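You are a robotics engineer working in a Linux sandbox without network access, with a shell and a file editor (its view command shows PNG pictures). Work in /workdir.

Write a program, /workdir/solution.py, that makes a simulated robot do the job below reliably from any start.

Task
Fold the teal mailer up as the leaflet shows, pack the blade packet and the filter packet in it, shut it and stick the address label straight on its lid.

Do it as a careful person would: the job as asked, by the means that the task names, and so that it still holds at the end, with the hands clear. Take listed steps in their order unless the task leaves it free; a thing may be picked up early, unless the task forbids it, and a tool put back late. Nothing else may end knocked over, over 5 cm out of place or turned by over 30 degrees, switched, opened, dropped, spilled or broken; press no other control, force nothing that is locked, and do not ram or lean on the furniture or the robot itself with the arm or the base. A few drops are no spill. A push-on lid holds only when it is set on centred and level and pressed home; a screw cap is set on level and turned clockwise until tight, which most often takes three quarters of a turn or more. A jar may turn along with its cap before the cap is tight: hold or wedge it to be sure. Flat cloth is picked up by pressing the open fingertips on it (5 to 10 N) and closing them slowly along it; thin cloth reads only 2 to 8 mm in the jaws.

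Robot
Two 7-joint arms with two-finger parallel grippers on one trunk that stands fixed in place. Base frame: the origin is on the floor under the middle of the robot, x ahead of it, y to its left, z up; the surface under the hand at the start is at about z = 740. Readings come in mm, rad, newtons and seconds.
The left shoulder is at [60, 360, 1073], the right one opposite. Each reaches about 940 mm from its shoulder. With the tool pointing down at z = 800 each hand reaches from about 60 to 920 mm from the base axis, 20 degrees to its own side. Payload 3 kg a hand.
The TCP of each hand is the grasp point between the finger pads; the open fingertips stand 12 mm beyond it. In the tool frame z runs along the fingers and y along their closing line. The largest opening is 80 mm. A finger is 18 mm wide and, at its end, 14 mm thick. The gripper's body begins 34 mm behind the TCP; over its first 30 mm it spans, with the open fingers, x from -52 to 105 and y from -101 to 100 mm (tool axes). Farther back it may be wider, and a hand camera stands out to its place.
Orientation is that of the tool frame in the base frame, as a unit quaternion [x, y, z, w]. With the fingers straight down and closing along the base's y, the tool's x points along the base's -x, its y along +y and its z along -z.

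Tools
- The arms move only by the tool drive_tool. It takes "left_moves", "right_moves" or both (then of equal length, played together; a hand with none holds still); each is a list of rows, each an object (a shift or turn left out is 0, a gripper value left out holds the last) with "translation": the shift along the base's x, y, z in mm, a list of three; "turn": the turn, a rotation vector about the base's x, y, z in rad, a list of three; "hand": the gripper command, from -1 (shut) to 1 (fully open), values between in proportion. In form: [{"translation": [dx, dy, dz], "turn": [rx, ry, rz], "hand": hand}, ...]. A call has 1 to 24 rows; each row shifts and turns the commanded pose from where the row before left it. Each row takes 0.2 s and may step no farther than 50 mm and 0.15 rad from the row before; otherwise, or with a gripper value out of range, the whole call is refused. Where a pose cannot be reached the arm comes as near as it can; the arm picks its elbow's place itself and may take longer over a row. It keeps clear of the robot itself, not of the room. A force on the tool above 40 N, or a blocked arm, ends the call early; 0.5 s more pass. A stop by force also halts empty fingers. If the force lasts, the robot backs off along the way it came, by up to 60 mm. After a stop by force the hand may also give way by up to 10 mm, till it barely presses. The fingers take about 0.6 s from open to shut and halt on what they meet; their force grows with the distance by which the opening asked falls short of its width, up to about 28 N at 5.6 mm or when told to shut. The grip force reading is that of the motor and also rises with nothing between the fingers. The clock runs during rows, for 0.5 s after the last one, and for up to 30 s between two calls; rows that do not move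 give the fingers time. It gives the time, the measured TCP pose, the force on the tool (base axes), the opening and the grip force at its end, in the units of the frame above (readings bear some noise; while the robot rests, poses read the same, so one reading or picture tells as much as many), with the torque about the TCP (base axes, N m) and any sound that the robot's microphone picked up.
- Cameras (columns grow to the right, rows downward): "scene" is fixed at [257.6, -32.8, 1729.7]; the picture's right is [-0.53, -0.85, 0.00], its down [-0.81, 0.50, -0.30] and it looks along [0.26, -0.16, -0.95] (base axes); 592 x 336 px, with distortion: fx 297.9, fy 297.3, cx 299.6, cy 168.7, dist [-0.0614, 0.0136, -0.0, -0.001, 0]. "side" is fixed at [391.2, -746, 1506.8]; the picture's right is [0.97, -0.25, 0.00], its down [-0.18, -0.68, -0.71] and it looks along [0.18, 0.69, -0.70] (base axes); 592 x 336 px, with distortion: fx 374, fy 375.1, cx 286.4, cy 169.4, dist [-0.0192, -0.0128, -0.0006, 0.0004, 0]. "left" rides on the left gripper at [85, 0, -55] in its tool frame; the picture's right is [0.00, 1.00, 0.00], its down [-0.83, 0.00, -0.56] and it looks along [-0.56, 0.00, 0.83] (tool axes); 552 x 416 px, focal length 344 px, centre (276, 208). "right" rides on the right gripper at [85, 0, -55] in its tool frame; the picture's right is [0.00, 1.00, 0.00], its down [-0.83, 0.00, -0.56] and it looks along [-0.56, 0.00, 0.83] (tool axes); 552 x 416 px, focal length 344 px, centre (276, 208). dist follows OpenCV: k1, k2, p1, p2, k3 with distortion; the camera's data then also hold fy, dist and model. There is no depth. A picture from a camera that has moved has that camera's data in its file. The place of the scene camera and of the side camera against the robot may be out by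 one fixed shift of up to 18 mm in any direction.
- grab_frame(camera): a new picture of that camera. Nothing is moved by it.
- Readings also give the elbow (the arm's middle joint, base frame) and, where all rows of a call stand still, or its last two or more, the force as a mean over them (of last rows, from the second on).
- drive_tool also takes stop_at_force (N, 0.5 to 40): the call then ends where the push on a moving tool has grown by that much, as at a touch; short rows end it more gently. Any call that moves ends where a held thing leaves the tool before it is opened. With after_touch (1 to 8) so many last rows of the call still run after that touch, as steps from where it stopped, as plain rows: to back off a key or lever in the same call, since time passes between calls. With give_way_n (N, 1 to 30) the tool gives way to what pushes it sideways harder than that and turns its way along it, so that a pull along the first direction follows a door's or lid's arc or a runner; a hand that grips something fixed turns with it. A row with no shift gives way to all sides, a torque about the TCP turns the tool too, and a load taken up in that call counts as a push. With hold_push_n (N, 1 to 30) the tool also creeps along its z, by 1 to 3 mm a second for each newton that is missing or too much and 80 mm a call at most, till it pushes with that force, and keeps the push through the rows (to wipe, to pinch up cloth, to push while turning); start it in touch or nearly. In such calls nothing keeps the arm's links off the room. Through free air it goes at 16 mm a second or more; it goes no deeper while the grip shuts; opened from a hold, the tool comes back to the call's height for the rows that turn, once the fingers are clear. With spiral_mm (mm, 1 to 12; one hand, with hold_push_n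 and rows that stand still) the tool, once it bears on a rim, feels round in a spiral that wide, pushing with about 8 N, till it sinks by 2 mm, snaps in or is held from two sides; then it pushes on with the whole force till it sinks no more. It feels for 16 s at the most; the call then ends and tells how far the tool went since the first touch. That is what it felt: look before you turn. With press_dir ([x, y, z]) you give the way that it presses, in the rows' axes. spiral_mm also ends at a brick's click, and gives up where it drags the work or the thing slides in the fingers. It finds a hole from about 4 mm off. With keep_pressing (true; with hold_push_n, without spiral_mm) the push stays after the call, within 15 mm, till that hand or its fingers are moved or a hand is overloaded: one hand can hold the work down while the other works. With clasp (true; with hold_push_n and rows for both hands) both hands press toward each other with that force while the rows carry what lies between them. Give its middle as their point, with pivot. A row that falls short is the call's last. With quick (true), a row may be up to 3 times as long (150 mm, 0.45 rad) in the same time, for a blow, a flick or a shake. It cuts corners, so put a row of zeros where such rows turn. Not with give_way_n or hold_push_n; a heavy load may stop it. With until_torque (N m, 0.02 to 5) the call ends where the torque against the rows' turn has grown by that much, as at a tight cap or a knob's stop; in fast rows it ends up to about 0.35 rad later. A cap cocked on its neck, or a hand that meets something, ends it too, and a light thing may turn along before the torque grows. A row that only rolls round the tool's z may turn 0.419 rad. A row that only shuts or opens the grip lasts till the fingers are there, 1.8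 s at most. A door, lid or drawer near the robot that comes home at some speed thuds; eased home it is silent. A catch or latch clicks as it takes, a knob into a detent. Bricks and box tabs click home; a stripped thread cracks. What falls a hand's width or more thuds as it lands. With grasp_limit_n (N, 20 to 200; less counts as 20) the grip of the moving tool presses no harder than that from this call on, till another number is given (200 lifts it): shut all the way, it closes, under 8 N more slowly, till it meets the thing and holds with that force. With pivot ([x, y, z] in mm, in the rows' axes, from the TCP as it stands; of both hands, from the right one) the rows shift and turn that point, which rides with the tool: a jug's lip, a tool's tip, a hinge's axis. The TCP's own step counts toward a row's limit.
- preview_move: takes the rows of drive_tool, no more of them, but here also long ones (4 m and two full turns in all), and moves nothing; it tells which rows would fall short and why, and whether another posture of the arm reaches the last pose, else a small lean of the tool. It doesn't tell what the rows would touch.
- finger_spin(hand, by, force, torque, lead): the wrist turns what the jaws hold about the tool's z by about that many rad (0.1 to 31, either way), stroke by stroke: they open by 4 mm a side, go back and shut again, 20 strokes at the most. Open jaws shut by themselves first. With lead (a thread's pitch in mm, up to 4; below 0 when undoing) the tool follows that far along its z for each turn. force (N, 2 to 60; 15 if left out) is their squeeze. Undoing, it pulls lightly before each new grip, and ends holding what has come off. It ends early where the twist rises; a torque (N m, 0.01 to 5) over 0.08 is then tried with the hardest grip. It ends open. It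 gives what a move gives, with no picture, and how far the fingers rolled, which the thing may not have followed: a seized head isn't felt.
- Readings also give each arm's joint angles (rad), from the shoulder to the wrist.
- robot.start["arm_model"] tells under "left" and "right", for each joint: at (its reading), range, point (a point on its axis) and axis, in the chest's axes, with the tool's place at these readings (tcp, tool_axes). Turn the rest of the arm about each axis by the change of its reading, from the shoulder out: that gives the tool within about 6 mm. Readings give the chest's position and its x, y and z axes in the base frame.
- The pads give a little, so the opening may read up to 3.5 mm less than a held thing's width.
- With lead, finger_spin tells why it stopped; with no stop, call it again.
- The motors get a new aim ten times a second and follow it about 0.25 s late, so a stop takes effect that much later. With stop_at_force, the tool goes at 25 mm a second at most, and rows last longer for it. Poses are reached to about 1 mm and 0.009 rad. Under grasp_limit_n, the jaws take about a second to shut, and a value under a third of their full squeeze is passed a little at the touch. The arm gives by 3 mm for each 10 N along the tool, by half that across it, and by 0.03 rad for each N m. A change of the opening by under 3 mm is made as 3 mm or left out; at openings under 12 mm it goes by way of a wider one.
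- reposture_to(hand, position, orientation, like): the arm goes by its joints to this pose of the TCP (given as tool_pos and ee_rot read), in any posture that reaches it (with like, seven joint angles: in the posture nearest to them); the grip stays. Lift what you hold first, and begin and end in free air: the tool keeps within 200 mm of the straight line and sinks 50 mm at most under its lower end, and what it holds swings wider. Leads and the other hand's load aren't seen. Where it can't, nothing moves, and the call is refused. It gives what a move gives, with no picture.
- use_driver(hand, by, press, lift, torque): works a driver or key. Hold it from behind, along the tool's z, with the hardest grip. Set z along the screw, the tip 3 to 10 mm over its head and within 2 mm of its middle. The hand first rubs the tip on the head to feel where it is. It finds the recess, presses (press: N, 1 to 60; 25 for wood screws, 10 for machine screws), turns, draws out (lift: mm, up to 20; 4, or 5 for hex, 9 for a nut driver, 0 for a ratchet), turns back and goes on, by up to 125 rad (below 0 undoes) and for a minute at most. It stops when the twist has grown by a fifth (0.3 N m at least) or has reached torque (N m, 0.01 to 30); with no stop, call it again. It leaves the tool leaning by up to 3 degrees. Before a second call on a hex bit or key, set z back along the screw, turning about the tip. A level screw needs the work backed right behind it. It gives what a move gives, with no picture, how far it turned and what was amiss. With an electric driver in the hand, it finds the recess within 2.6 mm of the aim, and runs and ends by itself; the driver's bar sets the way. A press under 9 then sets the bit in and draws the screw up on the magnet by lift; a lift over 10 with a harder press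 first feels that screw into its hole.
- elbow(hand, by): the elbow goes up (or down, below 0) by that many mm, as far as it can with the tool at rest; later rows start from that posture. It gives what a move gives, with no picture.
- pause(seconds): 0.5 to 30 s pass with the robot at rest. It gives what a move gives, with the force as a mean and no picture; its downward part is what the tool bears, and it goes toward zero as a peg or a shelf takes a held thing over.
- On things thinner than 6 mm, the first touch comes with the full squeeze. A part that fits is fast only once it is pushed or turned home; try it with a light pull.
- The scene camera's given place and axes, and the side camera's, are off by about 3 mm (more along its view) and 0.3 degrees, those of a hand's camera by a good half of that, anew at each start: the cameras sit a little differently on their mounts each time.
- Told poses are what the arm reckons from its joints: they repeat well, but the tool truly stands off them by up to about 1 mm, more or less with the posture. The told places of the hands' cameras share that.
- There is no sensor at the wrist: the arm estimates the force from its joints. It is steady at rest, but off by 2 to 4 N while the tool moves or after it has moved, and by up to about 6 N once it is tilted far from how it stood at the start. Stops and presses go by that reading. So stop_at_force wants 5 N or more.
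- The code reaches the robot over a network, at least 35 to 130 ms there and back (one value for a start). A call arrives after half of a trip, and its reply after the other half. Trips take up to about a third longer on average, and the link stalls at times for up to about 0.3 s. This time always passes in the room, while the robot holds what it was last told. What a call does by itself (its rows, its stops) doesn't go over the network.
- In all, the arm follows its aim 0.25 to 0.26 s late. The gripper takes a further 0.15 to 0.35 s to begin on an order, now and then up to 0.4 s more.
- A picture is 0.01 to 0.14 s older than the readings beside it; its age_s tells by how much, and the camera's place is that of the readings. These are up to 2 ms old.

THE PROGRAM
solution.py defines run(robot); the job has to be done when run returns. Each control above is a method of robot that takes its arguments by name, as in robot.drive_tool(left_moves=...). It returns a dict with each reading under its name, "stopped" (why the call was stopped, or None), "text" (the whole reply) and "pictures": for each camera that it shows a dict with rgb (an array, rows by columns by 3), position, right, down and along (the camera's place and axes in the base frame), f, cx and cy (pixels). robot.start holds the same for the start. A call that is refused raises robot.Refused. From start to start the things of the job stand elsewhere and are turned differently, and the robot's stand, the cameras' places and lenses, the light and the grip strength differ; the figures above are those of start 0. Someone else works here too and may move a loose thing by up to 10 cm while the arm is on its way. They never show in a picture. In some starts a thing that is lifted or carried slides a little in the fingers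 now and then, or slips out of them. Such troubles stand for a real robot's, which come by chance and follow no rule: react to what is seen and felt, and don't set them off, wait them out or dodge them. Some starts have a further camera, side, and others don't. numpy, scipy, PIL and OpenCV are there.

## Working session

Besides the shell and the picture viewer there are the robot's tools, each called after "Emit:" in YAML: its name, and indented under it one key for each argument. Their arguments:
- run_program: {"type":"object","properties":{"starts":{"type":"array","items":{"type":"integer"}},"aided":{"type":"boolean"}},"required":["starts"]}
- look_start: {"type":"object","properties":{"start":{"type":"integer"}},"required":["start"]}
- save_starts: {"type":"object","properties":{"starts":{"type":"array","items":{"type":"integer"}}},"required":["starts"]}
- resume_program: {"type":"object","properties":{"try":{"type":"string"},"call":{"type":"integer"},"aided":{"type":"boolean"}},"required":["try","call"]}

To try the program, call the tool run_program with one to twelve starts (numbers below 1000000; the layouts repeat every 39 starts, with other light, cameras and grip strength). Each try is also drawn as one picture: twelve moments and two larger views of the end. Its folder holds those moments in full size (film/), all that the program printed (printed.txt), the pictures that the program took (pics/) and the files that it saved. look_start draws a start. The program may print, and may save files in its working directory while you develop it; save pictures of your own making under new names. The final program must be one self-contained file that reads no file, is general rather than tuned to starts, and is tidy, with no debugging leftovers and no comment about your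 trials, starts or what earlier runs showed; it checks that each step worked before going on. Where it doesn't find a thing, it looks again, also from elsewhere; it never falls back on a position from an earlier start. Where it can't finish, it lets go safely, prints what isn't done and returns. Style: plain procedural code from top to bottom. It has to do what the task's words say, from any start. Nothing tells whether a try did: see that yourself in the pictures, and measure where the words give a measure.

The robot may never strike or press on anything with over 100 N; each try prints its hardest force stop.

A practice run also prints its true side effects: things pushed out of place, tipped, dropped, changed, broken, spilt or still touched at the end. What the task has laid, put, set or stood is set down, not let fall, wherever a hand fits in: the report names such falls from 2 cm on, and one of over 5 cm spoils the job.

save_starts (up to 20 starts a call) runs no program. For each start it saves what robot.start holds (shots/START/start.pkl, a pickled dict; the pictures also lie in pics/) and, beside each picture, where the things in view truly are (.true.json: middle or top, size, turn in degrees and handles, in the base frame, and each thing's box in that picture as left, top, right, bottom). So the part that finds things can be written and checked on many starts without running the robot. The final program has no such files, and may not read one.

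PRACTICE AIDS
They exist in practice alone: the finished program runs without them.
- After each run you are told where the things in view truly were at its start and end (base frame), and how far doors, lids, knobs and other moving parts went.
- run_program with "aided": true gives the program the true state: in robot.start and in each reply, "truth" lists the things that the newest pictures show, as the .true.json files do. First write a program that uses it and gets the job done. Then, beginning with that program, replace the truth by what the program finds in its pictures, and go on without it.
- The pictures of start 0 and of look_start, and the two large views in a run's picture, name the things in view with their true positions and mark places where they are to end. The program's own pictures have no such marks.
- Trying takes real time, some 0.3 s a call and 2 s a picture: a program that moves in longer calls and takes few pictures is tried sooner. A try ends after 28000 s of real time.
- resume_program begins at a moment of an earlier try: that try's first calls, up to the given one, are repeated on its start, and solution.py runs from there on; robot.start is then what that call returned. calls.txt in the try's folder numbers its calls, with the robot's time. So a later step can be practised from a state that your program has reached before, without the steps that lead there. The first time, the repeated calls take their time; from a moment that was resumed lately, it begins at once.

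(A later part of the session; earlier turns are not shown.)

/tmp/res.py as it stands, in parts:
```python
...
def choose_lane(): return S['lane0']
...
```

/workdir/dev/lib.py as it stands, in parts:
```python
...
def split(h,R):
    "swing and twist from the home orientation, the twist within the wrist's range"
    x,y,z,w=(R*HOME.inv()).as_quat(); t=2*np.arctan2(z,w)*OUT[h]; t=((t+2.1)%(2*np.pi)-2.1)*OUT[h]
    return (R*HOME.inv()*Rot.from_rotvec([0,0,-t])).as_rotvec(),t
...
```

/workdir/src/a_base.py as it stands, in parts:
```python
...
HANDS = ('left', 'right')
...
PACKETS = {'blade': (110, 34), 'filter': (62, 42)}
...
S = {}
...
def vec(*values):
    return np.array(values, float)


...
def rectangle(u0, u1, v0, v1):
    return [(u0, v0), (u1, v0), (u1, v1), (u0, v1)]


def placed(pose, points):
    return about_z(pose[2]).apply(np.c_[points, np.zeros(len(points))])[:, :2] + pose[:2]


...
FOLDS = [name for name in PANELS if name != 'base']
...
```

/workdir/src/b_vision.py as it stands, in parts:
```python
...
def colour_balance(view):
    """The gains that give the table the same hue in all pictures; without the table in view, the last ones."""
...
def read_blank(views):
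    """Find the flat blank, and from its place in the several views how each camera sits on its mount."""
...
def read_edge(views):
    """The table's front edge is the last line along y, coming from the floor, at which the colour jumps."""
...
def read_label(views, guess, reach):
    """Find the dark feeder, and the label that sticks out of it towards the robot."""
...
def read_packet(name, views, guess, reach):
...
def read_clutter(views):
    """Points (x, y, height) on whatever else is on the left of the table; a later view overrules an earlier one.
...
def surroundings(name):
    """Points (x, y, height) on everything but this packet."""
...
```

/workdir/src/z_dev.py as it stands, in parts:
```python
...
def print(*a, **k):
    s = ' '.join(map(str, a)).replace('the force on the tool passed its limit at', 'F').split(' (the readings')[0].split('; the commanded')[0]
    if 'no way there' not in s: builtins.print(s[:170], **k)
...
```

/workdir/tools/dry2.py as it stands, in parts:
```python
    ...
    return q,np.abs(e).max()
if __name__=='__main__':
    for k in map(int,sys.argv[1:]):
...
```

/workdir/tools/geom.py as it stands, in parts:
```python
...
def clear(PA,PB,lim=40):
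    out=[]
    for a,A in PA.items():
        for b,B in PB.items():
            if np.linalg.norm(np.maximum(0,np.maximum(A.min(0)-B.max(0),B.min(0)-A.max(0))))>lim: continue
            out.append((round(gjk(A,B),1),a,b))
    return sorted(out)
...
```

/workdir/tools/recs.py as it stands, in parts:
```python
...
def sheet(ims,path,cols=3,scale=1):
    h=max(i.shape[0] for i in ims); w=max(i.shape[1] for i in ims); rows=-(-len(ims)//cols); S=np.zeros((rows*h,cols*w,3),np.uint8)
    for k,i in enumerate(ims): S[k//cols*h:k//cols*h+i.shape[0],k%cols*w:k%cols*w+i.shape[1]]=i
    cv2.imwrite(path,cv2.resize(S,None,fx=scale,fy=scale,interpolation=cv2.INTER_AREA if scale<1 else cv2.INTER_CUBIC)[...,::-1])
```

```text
truly, at the end (base frame, mm): teal mailer middle [542.0, -45.0, 741.0], turned -93.0 degrees; blade packet middle [491.0, 333.0, 748.0], turned -180.0 degrees; teal mailer inside top [546.0, -45.0, 743.0], turned -93.0 degrees; filter packet middle [703.0, 202.0, 748.0], turned 161.0 degrees; address label middle [722.0, -279.0, 815.0], turned -65.0 degrees; teal mailer left inner wall middle [552.0, 137.0, 741.0], turned to 0.0 degrees (shut 90.0, open 0.0); teal mailer right inner wall middle [532.0, -226.0, 741.0], turned to 0.0 degrees (shut 90.0, open 0.0); teal mailer left wall top middle [550.0, 105.0, 741.0], turned to 0.0 degrees (shut 90.0, open 0.0); label feeder middle [763.0, -260.0, 777.0], turned -65.0 degrees; teal mailer right wall top middle [534.0, -194.0, 741.0], turned to 0.0 degrees (shut 90.0, open 0.0); teal mailer left outer wall middle [548.0, 73.0, 741.0], turned to -0.0 degrees (shut 90.0, open 0.0); teal mailer right back ear middle [617.0, -157.0, 741.0], turned to 0.0 degrees (shut 90.0, open 0.0); teal mailer right outer wall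 middle [535.0, -162.0, 741.0], turned to -0.0 degrees (shut 90.0, open 0.0); teal mailer left back ear middle [629.0, 59.0, 741.0], turned to 0.0 degrees (shut 90.0, open 0.0); teal mailer right lid wing middle [701.0, -152.0, 741.0], turned to 0.0 degrees (shut 90.0, open 0.0); teal mailer left front ear middle [466.0, 68.0, 741.0], turned to -0.0 degrees (shut 90.0, open 0.0)
truly, parts that move: teal mailer left inner wall turns from 90 (shut) to 0 (open) degrees: 0 at the start, 0 to 0 on the way, 0 at the end; teal mailer left wall top turns from 90 (shut) to 0 (open) degrees: 0 at the start, 0 to 0 on the way, 0 at the end; teal mailer right inner wall turns from 90 (shut) to 0 (open) degrees: 0 at the start, 0 to 0 on the way, 0 at the end; teal mailer right back ear turns from 90 (shut) to 0 (open) degrees: 0 at the start, 0 to 0 on the way, 0 at the end; teal mailer right wall top turns from 90 (shut) to 0 (open) degrees: 0 at the start, 0 to 0 on the way, 0 at the end; teal mailer left outer wall turns from 90 (shut) to 0 (open) degrees: -0 at the start, -0 to -0 on the way, -0 at the end; teal mailer right outer wall turns from 90 (shut) to 0 (open) degrees: -0 at the start, -0 to -0 on the way, -0 at the end; teal mailer left front ear turns from 90 (shut) to 0 (open) degrees: -0 at the start, -0 to -0 on the way, -0 at the end
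Trouble with making room by the filter packet: there is no room for the filter packet
Trouble with making room by the filter packet: there is no room for the filter packet
Trouble with making room by the filter packet: there is no room for the filter packet
Trouble with making room by the filter packet: there is no room for the filter packet
Trouble with making room by the filter packet: there is no room for the filter packet
Trouble with making room by the filter packet: there is no room for the filter packet
Stopped (gave up on making room by the filter packet). Not done: folding the mailer, packing it, shutting it, labelling it.

start 813: the program ran to its end; ended at 1117 s after 566 calls; force stops 0; side effects: none; picture: runs/081_start813/film.png
truly, at the start (base frame, mm): teal mailer middle [568.0, 103.0, 741.0], turned -92.0 degrees; blade packet middle [696.0, 380.0, 748.0], turned 156.0 degrees; teal mailer inside top [572.0, 103.0, 743.0], turned -92.0 degrees; filter packet middle [721.0, 280.0, 748.0], turned -122.0 degrees; address label middle [640.0, -256.0, 815.0], turned -54.0 degrees; teal mailer left inner wall middle [575.0, 285.0, 741.0], turned to 0.0 degrees (shut 90.0, open 0.0); teal mailer left wall top middle [574.0, 253.0, 741.0], turned to 0.0 degrees (shut 90.0, open 0.0); teal mailer left outer wall middle [573.0, 221.0, 741.0], turned to -0.0 degrees (shut 90.0, open 0.0); teal mailer left front ear middle [491.0, 215.0, 741.0], turned to -0.0 degrees (shut 90.0, open 0.0); teal mailer left back ear middle [654.0, 209.0, 741.0], turned to 0.0 degrees (shut 90.0, open 0.0); red charging lead middle [603.0, 505.0, 743.0]; label feeder middle [677.0, -229.0, 777.0], turned -54.0 degrees; teal mailer right inner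 wall middle [561.0, -78.0, 741.0], turned to 0.0 degrees (shut 90.0, open 0.0); teal mailer right wall top middle [563.0, -47.0, 741.0], turned to 0.0 degrees (shut 90.0, open 0.0); teal mailer right outer wall middle [564.0, -14.0, 741.0], turned to -0.0 degrees (shut 90.0, open 0.0); yellow charging plug middle [724.0, 481.0, 746.0], turned -90.0 degrees
truly, at the end (base frame, mm): teal mailer middle [537.0, 18.0, 741.0], turned 87.0 degrees; blade packet middle [507.0, 19.0, 751.0], turned 89.0 degrees; teal mailer inside top [533.0, 18.0, 743.0], turned 87.0 degrees; filter packet middle [550.0, 20.0, 751.0], turned -92.0 degrees; address label middle [535.0, 38.0, 799.0], turned -93.0 degrees; teal mailer left wall top middle [532.0, -67.0, 800.0], turned to 88.2 degrees (shut 90.0, open 0.0); teal mailer right wall top middle [541.0, 103.0, 800.0], turned to 89.6 degrees (shut 90.0, open 0.0); label feeder middle [677.0, -229.0, 777.0], turned -54.0 degrees; teal mailer left outer wall middle [532.0, -70.0, 771.0], turned to 89.5 degrees (shut 90.0, open 0.0); teal mailer left lid wing middle [532.0, -58.0, 776.0], turned to 91.9 degrees (shut 90.0, open 0.0); teal mailer left inner wall middle [532.0, -63.0, 771.0], turned to 91.0 degrees (shut 90.0, open 0.0); teal mailer right outer wall middle [541.0, 107.0, 771.0], turned to 89.5 degrees (shut 90.0, open 0.0); teal mailer left front ear middle [563.0, -68.0, 769.0], turned to 89.5 degrees (shut 90.0, open 0.0); teal mailer right lid wing middle [540.0, 95.0, 776.0], turned to 91.0 degrees (shut 90.0, open 0.0); teal mailer left back ear middle [502.0, -65.0, 769.0], turned to 89.5 degrees (shut 90.0, open 0.0); teal mailer right inner wall middle [541.0, 99.0, 771.0], turned to 89.7 degrees (shut 90.0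, open 0.0)
truly, parts that move: teal mailer left inner wall turns from 90 (shut) to 0 (open) degrees: 0 at the start, 0 to 110.5 on the way, 91 at the end; teal mailer left wall top turns from 90 (shut) to 0 (open) degrees: 0 at the start, 0 to 99 on the way, 88.2 at the end; teal mailer left outer wall turns from 90 (shut) to 0 (open) degrees: -0 at the start, -0 to 90.5 on the way, 89.5 at the end; teal mailer left front ear turns from 90 (shut) to 0 (open) degrees: -0 at the start, -47.8 to 150.6 on the way, 89.5 at the end; teal mailer left back ear turns from 90 (shut) to 0 (open) degrees: 0 at the start, -1.6 to 135.4 on the way, 89.5 at the end; teal mailer right inner wall turns from 90 (shut) to 0 (open) degrees: 0 at the start, -0.1 to 106 on the way, 89.7 at the end; teal mailer right wall top turns from 90 (shut) to 0 (open) degrees: 0 at the start, -0.1 to 99.2 on the way, 89.6 at the end; teal mailer right outer wall turns from 90 (shut) to 0 (open) degrees: -0 at the start, -3.5 to 90.4 on the way, 89.5 at the end
Trouble with locking the left side wall: the side wall is not between the fingers
The mailer is folded, packed, shut and labelled.

start 814: the program ran to its end; ended at 1046 s after 504 calls; force stops 0; side effects: none; picture: runs/081_start814/film.png
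truly, at the start (base frame, mm): teal mailer middle [578.0, -26.0, 741.0], turned -59.0 degrees; blade packet middle [596.0, 186.0, 748.0], turned 145.0 degrees; teal mailer inside top [581.0, -24.0, 743.0], turned -59.0 degrees; filter packet middle [529.0, 282.0, 748.0], turned 147.0 degrees; address label middle [656.0, -359.0, 815.0], turned -112.0 degrees; red charging lead middle [553.0, 355.0, 743.0]; teal mailer left inner wall middle [485.0, 130.0, 741.0], turned to 0.0 degrees (shut 90.0, open 0.0); teal mailer left back ear middle [592.0, 109.0, 741.0], turned to 0.0 degrees (shut 90.0, open 0.0); teal mailer left wall top middle [501.0, 103.0, 741.0], turned to 0.0 degrees (shut 90.0, open 0.0); yellow charging plug middle [674.0, 331.0, 746.0], turned -90.0 degrees; teal mailer left lid wing middle [669.0, 143.0, 741.0], turned to 0.0 degrees (shut 90.0, open 0.0); teal mailer right front ear middle [564.0, -161.0, 741.0], turned to -0.0 degrees (shut 90.0, open 0.0); teal mailer left outer wall middle [518.0, 75.0, 741.0], turned to -0.0 degrees (shut 90.0, open 0.0); yellow charging plug middle [674.0, 379.0, 746.0], turned -90.0 degrees; teal mailer right wall top middle [655.0, -154.0, 741.0], turned to 0.0 degrees (shut 90.0, open 0.0); teal mailer right inner wall middle [671.0, -181.0, 741.0], turned to 0.0 degrees (shut 90.0, open 0.0)
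truly, at the end (base frame, mm): teal mailer middle [537.0, -42.0, 741.0], turned 86.0 degrees; blade packet middle [507.0, -37.0, 751.0], turned 85.0 degrees; teal mailer inside top [533.0, -41.0, 743.0], turned 86.0 degrees; filter packet middle [551.0, -42.0, 751.0], turned -94.0 degrees; address label middle [537.0, -21.0, 799.0], turned -94.0 degrees; teal mailer left wall top middle [531.0, -127.0, 800.0], turned to 88.6 degrees (shut 90.0, open 0.0); teal mailer right wall top middle [543.0, 43.0, 800.0], turned to 88.9 degrees (shut 90.0, open 0.0); teal mailer left outer wall middle [531.0, -130.0, 771.0], turned to 89.5 degrees (shut 90.0, open 0.0); teal mailer left lid wing middle [531.0, -117.0, 776.0], turned to 92.9 degrees (shut 90.0, open 0.0); teal mailer right outer wall middle [543.0, 47.0, 771.0], turned to 89.5 degrees (shut 90.0, open 0.0); teal mailer left front ear middle [561.0, -129.0, 769.0], turned to 89.5 degrees (shut 90.0, open 0.0); teal mailer left inner wall middle [531.0, -123.0, 771.0], turned to 90.7 degrees (shut 90.0, open 0.0); teal mailer right lid wing middle [542.0, 35.0, 776.0], turned to 91.6 degrees (shut 90.0, open 0.0); teal mailer right inner wall middle [543.0, 40.0, 771.0], turned to 90.4 degrees (shut 90.0, open 0.0); teal mailer right back ear middle [513.0, 46.0, 769.0], turned to 89.5 degrees (shut 90.0, open 0.0); teal mailer left back ear middle [501.0, -124.0, 769.0], turned to 89.5 degrees (shut 90.0, open 0.0)
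truly, parts that move: teal mailer left inner wall turns from 90 (shut) to 0 (open) degrees: 0 at the start, 0 to 108.5 on the way, 90.7 at the end; teal mailer left back ear turns from 90 (shut) to 0 (open) degrees: 0 at the start, -2.3 to 134.7 on the way, 89.5 at the end; teal mailer left wall top turns from 90 (shut) to 0 (open) degrees: 0 at the start, 0 to 98.9 on the way, 88.6 at the end; teal mailer left lid wing turns from 90 (shut) to 0 (open) degrees: 0 at the start, -0.2 to 155.9 on the way, 92.9 at the end; teal mailer right front ear turns from 90 (shut) to 0 (open) degrees: -0 at the start, -58.6 to 149.1 on the way, 89.5 at the end; teal mailer left outer wall turns from 90 (shut) to 0 (open) degrees: -0 at the start, -0 to 90.4 on the way, 89.5 at the end; teal mailer right wall top turns from 90 (shut) to 0 (open) degrees: 0 at the start, -0.2 to 99.2 on the way, 88.9 at the end; teal mailer right inner wall turns from 90 (shut) to 0 (open) degrees: 0 at the start, -0.2 to 107.3 on the way, 90.4 at the end
The mailer is folded, packed, shut and labelled.

start 815: the program ran to its end; ended at 1151 s after 552 calls; force stops 0; side effects: none; picture: runs/081_start815/film.png
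truly, at the start (base frame, mm): teal mailer middle [678.0, -32.0, 741.0], turned 37.0 degrees; blade packet middle [574.0, 270.0, 748.0], turned -27.0 degrees; teal mailer inside top [676.0, -28.0, 743.0], turned 37.0 degrees; filter packet middle [719.0, 302.0, 748.0], turned 62.0 degrees; address label middle [574.0, -268.0, 815.0], turned -89.0 degrees; label feeder middle [619.0, -268.0, 777.0], turned -89.0 degrees; teal mailer left front ear middle [641.0, -162.0, 741.0], turned to -0.0 degrees (shut 90.0, open 0.0); teal mailer left inner wall middle [534.0, -142.0, 741.0], turned to 0.0 degrees (shut 90.0, open 0.0); teal mailer left wall top middle [559.0, -123.0, 741.0], turned to 0.0 degrees (shut 90.0, open 0.0); teal mailer left outer wall middle [585.0, -103.0, 741.0], turned to -0.0 degrees (shut 90.0, open 0.0); teal mailer front wall middle [728.0, -97.0, 741.0], turned to 0.0 degrees (shut 90.0, open 0.0); teal mailer left back ear middle [542.0, -33.0, 741.0], turned to 0.0 degrees (shut 90.0, open 0.0); teal mailer tuck flap middle [531.0, 161.0, 741.0], turned to -0.0 degrees (shut 90.0, open 0.0); teal mailer lid middle [578.0, 99.0, 741.0], turned to -0.0 degrees (shut 90.0, open 0.0); teal mailer back wall middle [627.0, 35.0, 741.0], turned to -0.0 degrees (shut 90.0, open 0.0); teal mailer right lid wing middle [656.0, 159.0, 741.0], turned to 0.0 degrees (shut 90.0, open 0.0)
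truly, at the end (base frame, mm): teal mailer middle [537.0, -38.0, 741.0], turned 86.0 degrees; blade packet middle [508.0, -36.0, 751.0], turned -94.0 degrees; teal mailer inside top [533.0, -38.0, 743.0], turned 86.0 degrees; filter packet middle [552.0, -37.0, 751.0], turned 86.0 degrees; address label middle [534.0, -17.0, 799.0], turned -94.0 degrees; label feeder middle [619.0, -268.0, 777.0], turned -89.0 degrees; teal mailer left wall top middle [531.0, -123.0, 800.0], turned to 88.5 degrees (shut 90.0, open 0.0); teal mailer right wall top middle [543.0, 47.0, 800.0], turned to 89.9 degrees (shut 90.0, open 0.0); teal mailer right outer wall middle [543.0, 50.0, 771.0], turned to 89.5 degrees (shut 90.0, open 0.0); teal mailer left outer wall middle [531.0, -126.0, 771.0], turned to 89.5 degrees (shut 90.0, open 0.0); teal mailer right lid wing middle [542.0, 38.0, 776.0], turned to 91.3 degrees (shut 90.0, open 0.0); teal mailer left lid wing middle [531.0, -115.0, 776.0], turned to 90.8 degrees (shut 90.0, open 0.0); teal mailer left front ear middle [562.0, -125.0, 769.0], turned to 89.5 degrees (shut 90.0, open 0.0); teal mailer left inner wall middle [531.0, -119.0, 771.0], turned to 90.7 degrees (shut 90.0, open 0.0); teal mailer right inner wall middle [543.0, 43.0, 771.0], turned to 89.4 degrees (shut 90.0, open 0.0); teal mailer right back ear middle [513.0, 49.0, 769.0], turned to 89.5 degrees (shut 90.0, open 0.0)
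truly, parts that move: teal mailer left front ear turns from 90 (shut) to 0 (open) degrees: -0 at the start, -53.4 to 151.2 on the way, 89.5 at the end; teal mailer left inner wall turns from 90 (shut) to 0 (open) degrees: 0 at the start, -0.1 to 109 on the way, 90.7 at the end; teal mailer left wall top turns from 90 (shut) to 0 (open) degrees: 0 at the start, -0.1 to 98.9 on the way, 88.5 at the end; teal mailer left outer wall turns from 90 (shut) to 0 (open) degrees: -0 at the start, -0 to 90.5 on the way, 89.5 at the end; teal mailer front wall turns from 90 (shut) to 0 (open) degrees: 0 at the start, 0 to 153.3 on the way, 89.1 at the end; teal mailer left back ear turns from 90 (shut) to 0 (open) degrees: 0 at the start, -0.4 to 135.4 on the way, 89.5 at the end; teal mailer tuck flap turns from 90 (shut) to 0 (open) degrees: -0 at the start, -17.9 to 171.9 on the way, 88.3 at the end; teal mailer lid turns from 90 (shut) to 0 (open) degrees: -0 at the start, -131.5 to 91.5 on the way, 91.2 at the end
The mailer is folded, packed, shut and labelled.
```

```bash
cd /workdir; sed -n 66,85p src/b_vision.py; cat tools/t_survey.py tools/recs.py; ls runs/081_start812/pics | head -12; head -c 600 runs/081_start812/pics/003_left.json
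```

```text
def read_clutter(views):
    """Points (x, y, height) on whatever else is on the left of the table; a later view overrules an earlier one.

    Thin things count as low, thick ones as tall, and those that stand at the back as leaning on the wall."""
    xs, ys = np.arange(S['edge'] + 8, S['edge'] + 520, 2), np.arange(-100, 640, 2)
    x, y = np.meshgrid(xs, ys)
    at_back = x > S['edge'] + 385
    other = at_back | (y > 300)
    for view in with_clues(views, wood):
        faces = mailer_shape(np.r_[S['pose']['mailer'], np.zeros(len(FOLDS))], view)
        faces += [face for name in PACKETS for face in packet_shapes(name)[0](S['pose'][name], view)]
        ours = cv2.dilate(filled(view['clue'].shape, [project(view, p) for p in faces]), np.ones((13, 13), np.uint8))
        strange = plan(np.float32((view['clue'] <= 0) > ours), view, xs, ys, 0) > 0.4
        other = np.where(plan(view['seen'], view, xs, ys, 0) > 0.99, strange, other)
    tall = cv2.morphologyEx(np.uint8(other), cv2.MORPH_OPEN, np.ones((13, 13), np.uint8)) > 0
    leaning = tall & at_back & ~tall[:, [np.searchsorted(xs, S['edge'] + 375)]]
    heights = np.select([x > S['edge'] + 495, leaning, tall, other], [300, 15 + 4.4 * leaning.cumsum(1), 64, 13])
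    heights = cv2.dilate(heights, np.ones((3, 3), np.uint8))
    S['clutter'] = np.dstack([x, y, heights])[::3, ::3][heights[::3, ::3] > 0]

exec(open('/workdir/tools/vt.py').read())
ims=[]
for run in sys.argv[1:] or SURV+FULL:
    R=load(run); r=R[0]; V=r['views']; D['truth']=r['truth']; S.update(pose={},folds=dict.fromkeys(PANELS,0.0),hoped={})
    read_blank(V); read_edge(V); S['pose']['feeder']=true_thing('feeder'); s=run[9:]+' e %.1f'%(S['edge']-r['true edge'])
    for n in PACKETS:
        read_packet(n,[V[0],V[2]],vec(S['edge']+240,240,0),220); e=S['pose'][n]-true_thing(n); s+=' %s(%.0f %.0f %.0f %.2f)'%(n[0],*e[:2],wrap(e[2],180),S['match'])
    read_clutter([V[2],V[0]]); S['lane']=choose_lane(); s+=' lane %.0f'%S['lane']
    im=np.full((500,560,3),255,np.uint8); px=lambda p:(int(p[0]-S['edge']+20),int(p[1]-40))
    for p in S['clutter']: cv2.circle(im,px(p),2,(255,150,0) if p[2]<14 else (200,0,0) if p[2]<70 else (0,0,0),-1)
    t0=time.time()
    for n in PACKETS:
        th=surroundings(n); pose=S['pose'][n]; g0,r0=best_hold(holds(n,True),pose,th); g,rm=best_hold(holds(n,False),pose,th)
        if rm<=4:
            g,rm=best_hold(drags(),pose,th); q=roomier_spot(n,g); s+=' DRAG %.0f %s'%(rm,np.round(q-pose)[:2]); pose=S['pose'][n]=q; g,rm=best_hold(holds(n,False),pose,th)
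        s+=' | plain %.0f best %.0f t%d l%s s%d g%d'%(r0,rm,g['turn'],g['lean'],g['spot'][0],g['gap'])
        for p in at_pose(pose,tool(g['turn'],*g['lean']).apply(hand_points(g['gap']))+g['spot']): cv2.circle(im,px(p),1,(0,0,255),-1)
        cv2.polylines(im,[np.int32([px(p) for p in at_pose(pose,np.c_[rectangle(*np.outer(PACKETS[n],(-.5,.5)).ravel()),np.zeros(4)])])],True,(0,160,0),2)
        try:
            S['pose'][n]=free_spot(n,g); s+=' ->%d,%d'%(S['pose'][n][0]-S['edge'],S['pose'][n][1]-S['lane'])
            cv2.polylines(im,[np.int32([px(p) for p in at_pose(S['pose'][n],np.c_[rectangle(*np.outer(PACKETS[n],(-.5,.5)).ravel()),np.zeros(4)])])],True,(255,0,255),2)
        except Trouble: s+=' NOSPOT'
    for p in th[th[:,2]<5]: cv2.circle(im,px(p),1,(0,150,150),-1)
    cv2.putText(im,run[9:],(5,25),0,1,(0,0,0),2); ims.append(im); print(s,'%.1fs'%(time.time()-t0),flush=True)
sheet(ims,'/workdir/out/a.png',6,0.55)
import pickle,cv2,numpy as np,sys
def recs(run):
    out=[]
    with open(f'/workdir/runs/{run}/rec.pkl','rb') as f:
        while True:
            try: r=pickle.load(f)
            except EOFError: break
            for v in r['views']: v['rgb']=cv2.imdecode(v['rgb'],1)
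            r['run']=run; out.append(r)
    return out
def sheet(ims,path,cols=3,scale=1):
    h=max(i.shape[0] for i in ims); w=max(i.shape[1] for i in ims); rows=-(-len(ims)//cols); S=np.zeros((rows*h,cols*w,3),np.uint8)
    for k,i in enumerate(ims): S[k//cols*h:k//cols*h+i.shape[0],k%cols*w:k%cols*w+i.shape[1]]=i
    cv2.imwrite(path,cv2.resize(S,None,fx=scale,fy=scale,interpolation=cv2.INTER_AREA if scale<1 else cv2.INTER_CUBIC)[...,::-1])
000_left.json
000_left.png
000_right.json
000_right.png
000_scene.json
000_scene.png
000_side.json
000_side.png
003_left.json
003_left.png
007_right.json
007_right.png
{"position": [621.7, 369.2, 1179.9], "right": [-1.0, -0.0008, -0.0023], "down": [-0.0008, 1.0, 0.0011], "along": [0.0023, 0.0011, -1.0], "f": 343.7, "cx": 276.0, "cy": 208.0, "age_s": 0.018}
```

```bash
cd /workdir; cat > tools/surv_cache.py <<'E'
import sys,glob,json,pickle,os
from multiprocessing import Pool
for f in('a_base','a_fit','b_vision','c_steps','d_run'): exec(open(f'/workdir/src/{f}.py').read())
def one(run):
    out=f'/workdir/out/surv/{os.path.basename(run)}.pkl'
    if os.path.exists(out): return
    fs=[f for f in sorted(glob.glob(run+'/pics/*.png')) if not os.path.basename(f).startswith('000')][:4]
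    S.clear(); S.update(pose={},hoped={},folds=dict.fromkeys(FOLDS,0.0),balance=dict.fromkeys(HANDS,np.ones(3,np.float32)))
    V=[]
    for f in fs:
        v={k:np.array(x) if isinstance(x,list) else x for k,x in json.load(open(f[:-3]+'json')).items()}; v.update(rgb=cv2.imread(f)[...,::-1].copy(),hand=f.split('_')[-1][:-4],gap=80.); v['balance']=colour_balance(v); V.append(v)
    read_blank(V); read_edge(V); read_label([V[1]],vec(S['edge']+280,-350,-90),180)
    for n in PACKETS: read_packet(n,[V[0],V[2]],vec(S['edge']+240,240,0),220)
    read_clutter([V[2],V[0]]); S['lane']=choose_lane(); S['pics']=fs
    pickle.dump(dict(S),open(out,'wb'))
os.makedirs('/workdir/out/surv',exist_ok=True)
with Pool(4) as p: p.map(one,sorted(sum((glob.glob('/workdir/runs/%s_*'%r) for r in sys.argv[1:]),[])))
E
nproc; time python tools/surv_cache.py 076 079 081; cat > tools/plan.py <<'E'
import sys,glob,pickle,os,time
sys.path.insert(0,'/workdir/tools'); from recs import sheet
for f in('a_base','a_fit','b_vision','c_steps','d_run'): exec(open(f'/workdir/src/{f}.py').read())
def draw(name,extra=()):
    im=np.full((620,560,3),255,np.uint8); px=lambda p:(int(p[0]-S['edge']+20),int(p[1]+40))
    for p in S['clutter']: cv2.circle(im,px(p),2,(255,150,0) if p[2]<14 else (200,0,0) if p[2]<70 else (0,0,0),-1)
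    th=surroundings('blade')
    for p in th[th[:,2]<5]: cv2.circle(im,px(p),1,(0,150,150),-1)
    cv2.line(im,px((S['edge'],S['lane']+234)),px((S['edge']+520,S['lane']+234)),(0,0,255),1)
    for n,pose,c in [(n,S['pose'][n],(0,160,0)) for n in PACKETS]+list(extra):
        cv2.polylines(im,[np.int32([px(p) for p in placed(pose,np.array(rectangle(*np.outer(PACKETS[n],(-.5,.5)).ravel())))])],True,c,2)
    cv2.putText(im,name,(5,25),0,1,(0,0,0),2); return im
def load(f): S.clear(); S.update(pickle.load(open(f,'rb')))
if __name__=='__main__':
    ims=[]
    for f in sorted(glob.glob('/workdir/out/surv/*.pkl')):
        load(f); ims.append(draw(f[-7:-4]))
    sheet(ims,'/workdir/out/a.png',9,0.38)
E
python tools/plan.py
```

```text
2multiprocessing.pool.RemoteTraceback: 
"""
Traceback (most recent call last):
  File "/workdir/tools/surv_cache.py", line 12, in one
    read_blank(V); read_edge(V); read_label([V[1]],vec(S['edge']+280,-350,-90),180)
                                 ~~~~~~~~~~^^^^^^^^^^^^^^^^^^^^^^^^^^^^^^^^^^^^^^^^
  File "<string>", line 52, in read_label
Trouble: the label is not to be seen
"""

The above exception was the direct cause of the following exception:

Traceback (most recent call last):
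  File "/workdir/tools/surv_cache.py", line 17, in <module>
    with Pool(4) as p: p.map(one,sorted(sum((glob.glob('/workdir/runs/%s_*'%r) for r in sys.argv[1:]),[])))
                       ~~~~~^^^^^^^^^^^^^^^^^^^^^^^^^^^^^^^^^^^^^^^^^^^^^^^^^^^^^^^^^^^^^^^^^^^^^^^^^^^^^^^
Trouble: the label is not to be seen

real	1m52.172s
user	3m34.963s
sys	0m5.319s
```

View /workdir/out/a.png

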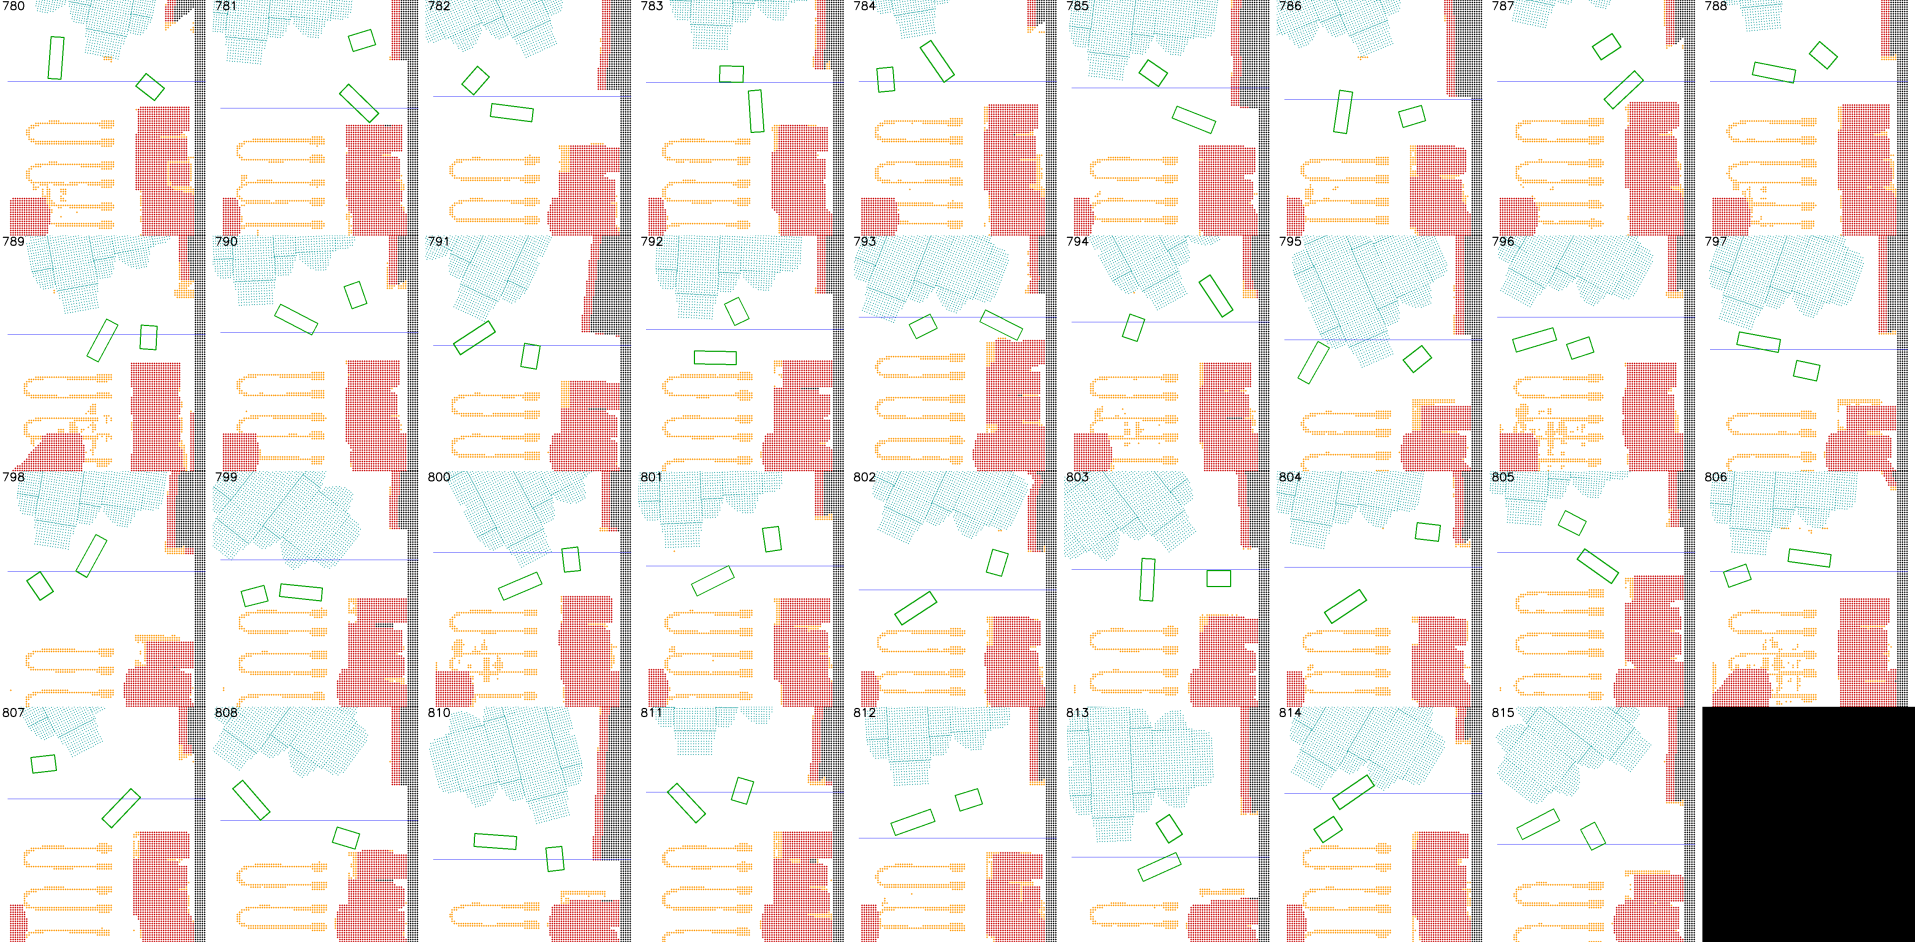

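```bash
cd /workdir; sed -n 44,64p src/b_vision.py; sed -n 179,218p src/a_fit.py; sed -n 156,162p src/a_fit.py; python - <<'E'
import cv2,glob,numpy as np
fs=[f for f in sorted(glob.glob('runs/081_start809/pics/*right.png')) if '/000' not in f][:6][::2]
ims=[cv2.imread(f) for f in fs]
cv2.imwrite('out/v.png',np.hstack(ims)); print(fs)
E
```

```text
def read_label(views, guess, reach):
    """Find the dark feeder, and the label that sticks out of it towards the robot."""
    feeder = search(block(120, 118, 0, 75), guess, with_clues(views, dark), reach, np.arange(-132, -47, 12), 40, 4)
    guess = vec(feeder[0] - 40, feeder[1], -90)
    label = fit_block([block(50, 75, 75, 75)], guess, with_clues(views, label_white), 60, 60)
    if label is None:
        raise Trouble('the label is not to be seen')
    S['pose']['label'], S['pose']['feeder'] = label, vec(*placed(label, [(0, 45)])[0], label[2])


def read_packet(name, views, guess, reach):
    faces = mailer_shape(np.r_[S['pose']['mailer'], [S['folds'][name] for name in FOLDS]], views[0])
    walls = [np.maximum(face, (-np.inf, -np.inf, TABLE + 21)) for face in faces if face[:, 2].max() > TABLE + 25]
    views = with_clues(views, white_or_green if name == 'blade' else orange, walls)
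    pose = fit_block(packet_shapes(name), guess, views, reach, 90)
    if pose is None:
        raise Trouble(f'the {name} packet is not to be seen')
    S['pose'][name] = pose

def block(length, width, foot, top):
    """The shape of a box at a pose; with no height, it is a sheet."""
    def shape(pose, view):
        outline = placed(pose, rectangle(-length / 2, length / 2, -width / 2, width / 2))
        low, high = (np.c_[outline, np.full(4, TABLE + z)] for z in (foot, top))
        return [high] + [np.array([high[i - 1], high[i], low[i], low[i - 1]]) for i in range(4 * (top > foot))]
    return shape


def rated_block(shape, pose, view):
    """How well a block fits near this pose, and its exact pose; the corner of a larger thing rates low."""
    pose, match = refine(shape, pose, [20, 20, 20], [view], (6, 4, 3, 2))
    faces = shape(pose, view)
    a, b, c, d = faces[0]
    inner = project(view, np.linspace(np.linspace(a, b, 14), np.linspace(d, c, 14), 14)[1:-1, 1:-1])
    shares, normals = rim_points(faces, view, 3)
    if len(shares) == 0 or sample(view['clue'], inner).mean() < 0.12:
        return 0, pose
    overflow = (sample(view['clue'], (shares @ project(view, np.vstack(faces)) + 5 * normals)[None]) > 0.3).mean()
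    return (match - overflow) * min(1, sample(view['seen'], inner).mean() / 0.75), pose


def fit_block(shapes, guess, views, reach, turn):
    """The pose of a block within this reach and turn of the guess, by the shape and view that fit best, or None."""
    fits, yaws = [(0, None)], guess[2] + np.arange(-turn, turn + 1, 6)
    for shape, view in product(shapes, views):
        untried, top = np.clip(2 * view['clue'], -1, 1), shape(guess, view)[0][0, 2] - TABLE
        for _ in range(3):
            pose = search(shape, guess, [{**view, 'clue': untried}], reach, yaws, top, 2, 1.2)
            fits.append(rated_block(shape, pose, view))
            if fits[-1][0] > 0.7:
                break
            untried *= 1 - filled(untried.shape, [project(view, face) for face in shape(pose, view)])
        if fits[-1][0] > 0.88:
            break
    match, pose = max(fits, key=lambda fit: fit[0])
    S['match'] = match
    return pose if match > 0.45 else None




def label_white(r, g, b):
    paper = cv2.morphologyEx(np.minimum(r, b), cv2.MORPH_CLOSE, np.ones((5, 5), np.uint8))
    return np.minimum(neutral(r, g, b), (paper - 105) / 40)


['runs/081_start809/pics/007_right.png', 'runs/081_start809/pics/022_right.png', 'runs/081_start809/pics/037_right.png']
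```

View /workdir/out/v.png

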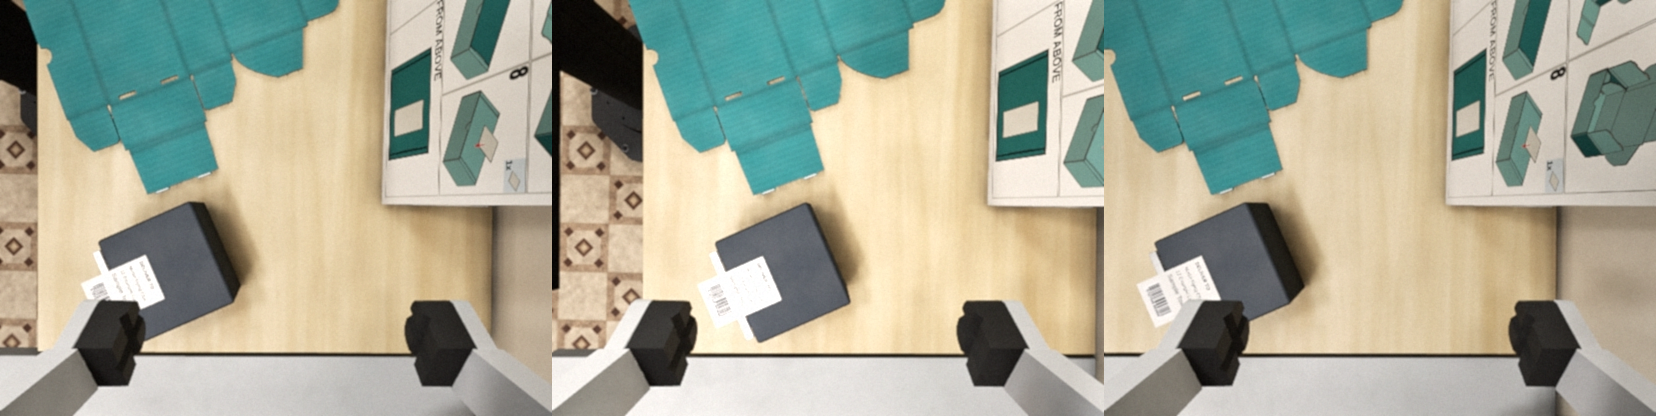

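```bash
cd /workdir; wc -l src/*.py; cat src/d_run.py
```

```text
  388 src/a_base.py
  298 src/a_fit.py
  321 src/b_vision.py
  745 src/c_steps.py
   82 src/d_run.py
   98 src/z_dev.py
 1932 total

# ---------------------------------------------------------------- the job

def ensure(what, done, step, *arguments, before_retry=None):
    """Do a step until the pictures show it done; after trouble, back off and look before going on."""
    for attempt in range(6):
        if done():
            return
        if attempt and before_retry:
            before_retry()
        try:
            step(*arguments)
        except Trouble as trouble:
            print(f'Trouble with {what}: {trouble}')
            if S['label grip']:
                rise(HANDS)
                continue
            withdraw()
            look()
            if step in (move_aside, pack):
                look_for_packet(*arguments)
    if not done():
        raise Trouble(f'gave up on {what}')


def make_room(names):
    for name in names:
        ensure(f'making room by the {name} packet', lambda: lies_handy(name), move_aside, name)
    look()


def check_lane():
    """Find the packets again, and take any that has come into the mailer's way out of it."""
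    for name in PACKETS:
        look_for_packet(name)
    make_room([name for name in PACKETS if not out_of_lane(name)])


def choose_lane():
    """The y at which the blank and the hands beside it stay clear of the feeder."""
    edge = S['edge']
    return max(-60, feeder_reach(edge, edge + 500) + 252, feeder_reach(edge, edge + 190) + 295)


def fold_mailer():
    folds, see_to = S['folds'], partial(ensure, before_retry=check_lane)
    for panel in ('tuck', 'front') if wrap(S['pose']['mailer'][2]) > 0 else ('front', 'tuck'):
        see_to(f'folding the {panel}', lambda: folds[panel] > 78, fold_at_edge, panel)
    see_to('turning the mailer', lambda: wrap(S['pose']['mailer'][2]) > 0, bring_over_edge, 'tuck')
    for hand in HANDS:
        see_to(f'folding the {hand} wing', lambda: folds['wing', side(hand)] > 78, fold_wing, hand)
    see_to('folding the back wall', lambda: folds['back'] > 42, fold_back_wall)
    for hand in HANDS:
        see_to(f'folding the {hand} ears', lambda: ears_in(hand), fold_ears, hand)
        see_to(f'locking the {hand} side wall', lambda: side_locked(hand) and S['latched'][hand], fold_side, hand)


def run(robot):
    S.update(robot=robot, reply=robot.start, aim={}, pressing=set(), clicks=0, pose={}, hoped={}, dabbed=False,
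             folds=dict.fromkeys(FOLDS, 0.0), balance=dict.fromkeys(HANDS, np.ones(3, np.float32)))
    S['latched'], S['label grip'] = dict.fromkeys(HANDS, False), None
    take_aim(HANDS)
    use_frame((0, 0, 0))
    todo = ['folding the mailer', 'packing it', 'shutting it', 'labelling it']
    try:
        from_any([620, 550, 670], survey)
        S['lane'] = choose_lane()
        make_room(PACKETS)
        fold_mailer()
        todo.pop(0)
        for name in PACKETS:
            ensure(f'packing the {name} packet', lambda: packed(name), pack, name)
        todo.pop(0)
        ensure('shutting the lid', lambda: S['folds']['lid'] > 74, shut_lid)
        todo.pop(0)
        ensure('laying the label on', lambda: label_on_lid() is not None, lay_label)
        ensure('pressing the label down', lambda: S['dabbed'], dab_label)
        check_label()
        print('The mailer is folded, packed, shut and labelled.')
    except Trouble as trouble:
        withdraw()
        print(f'Stopped ({trouble}). Not done: {", ".join(todo)}.')
```

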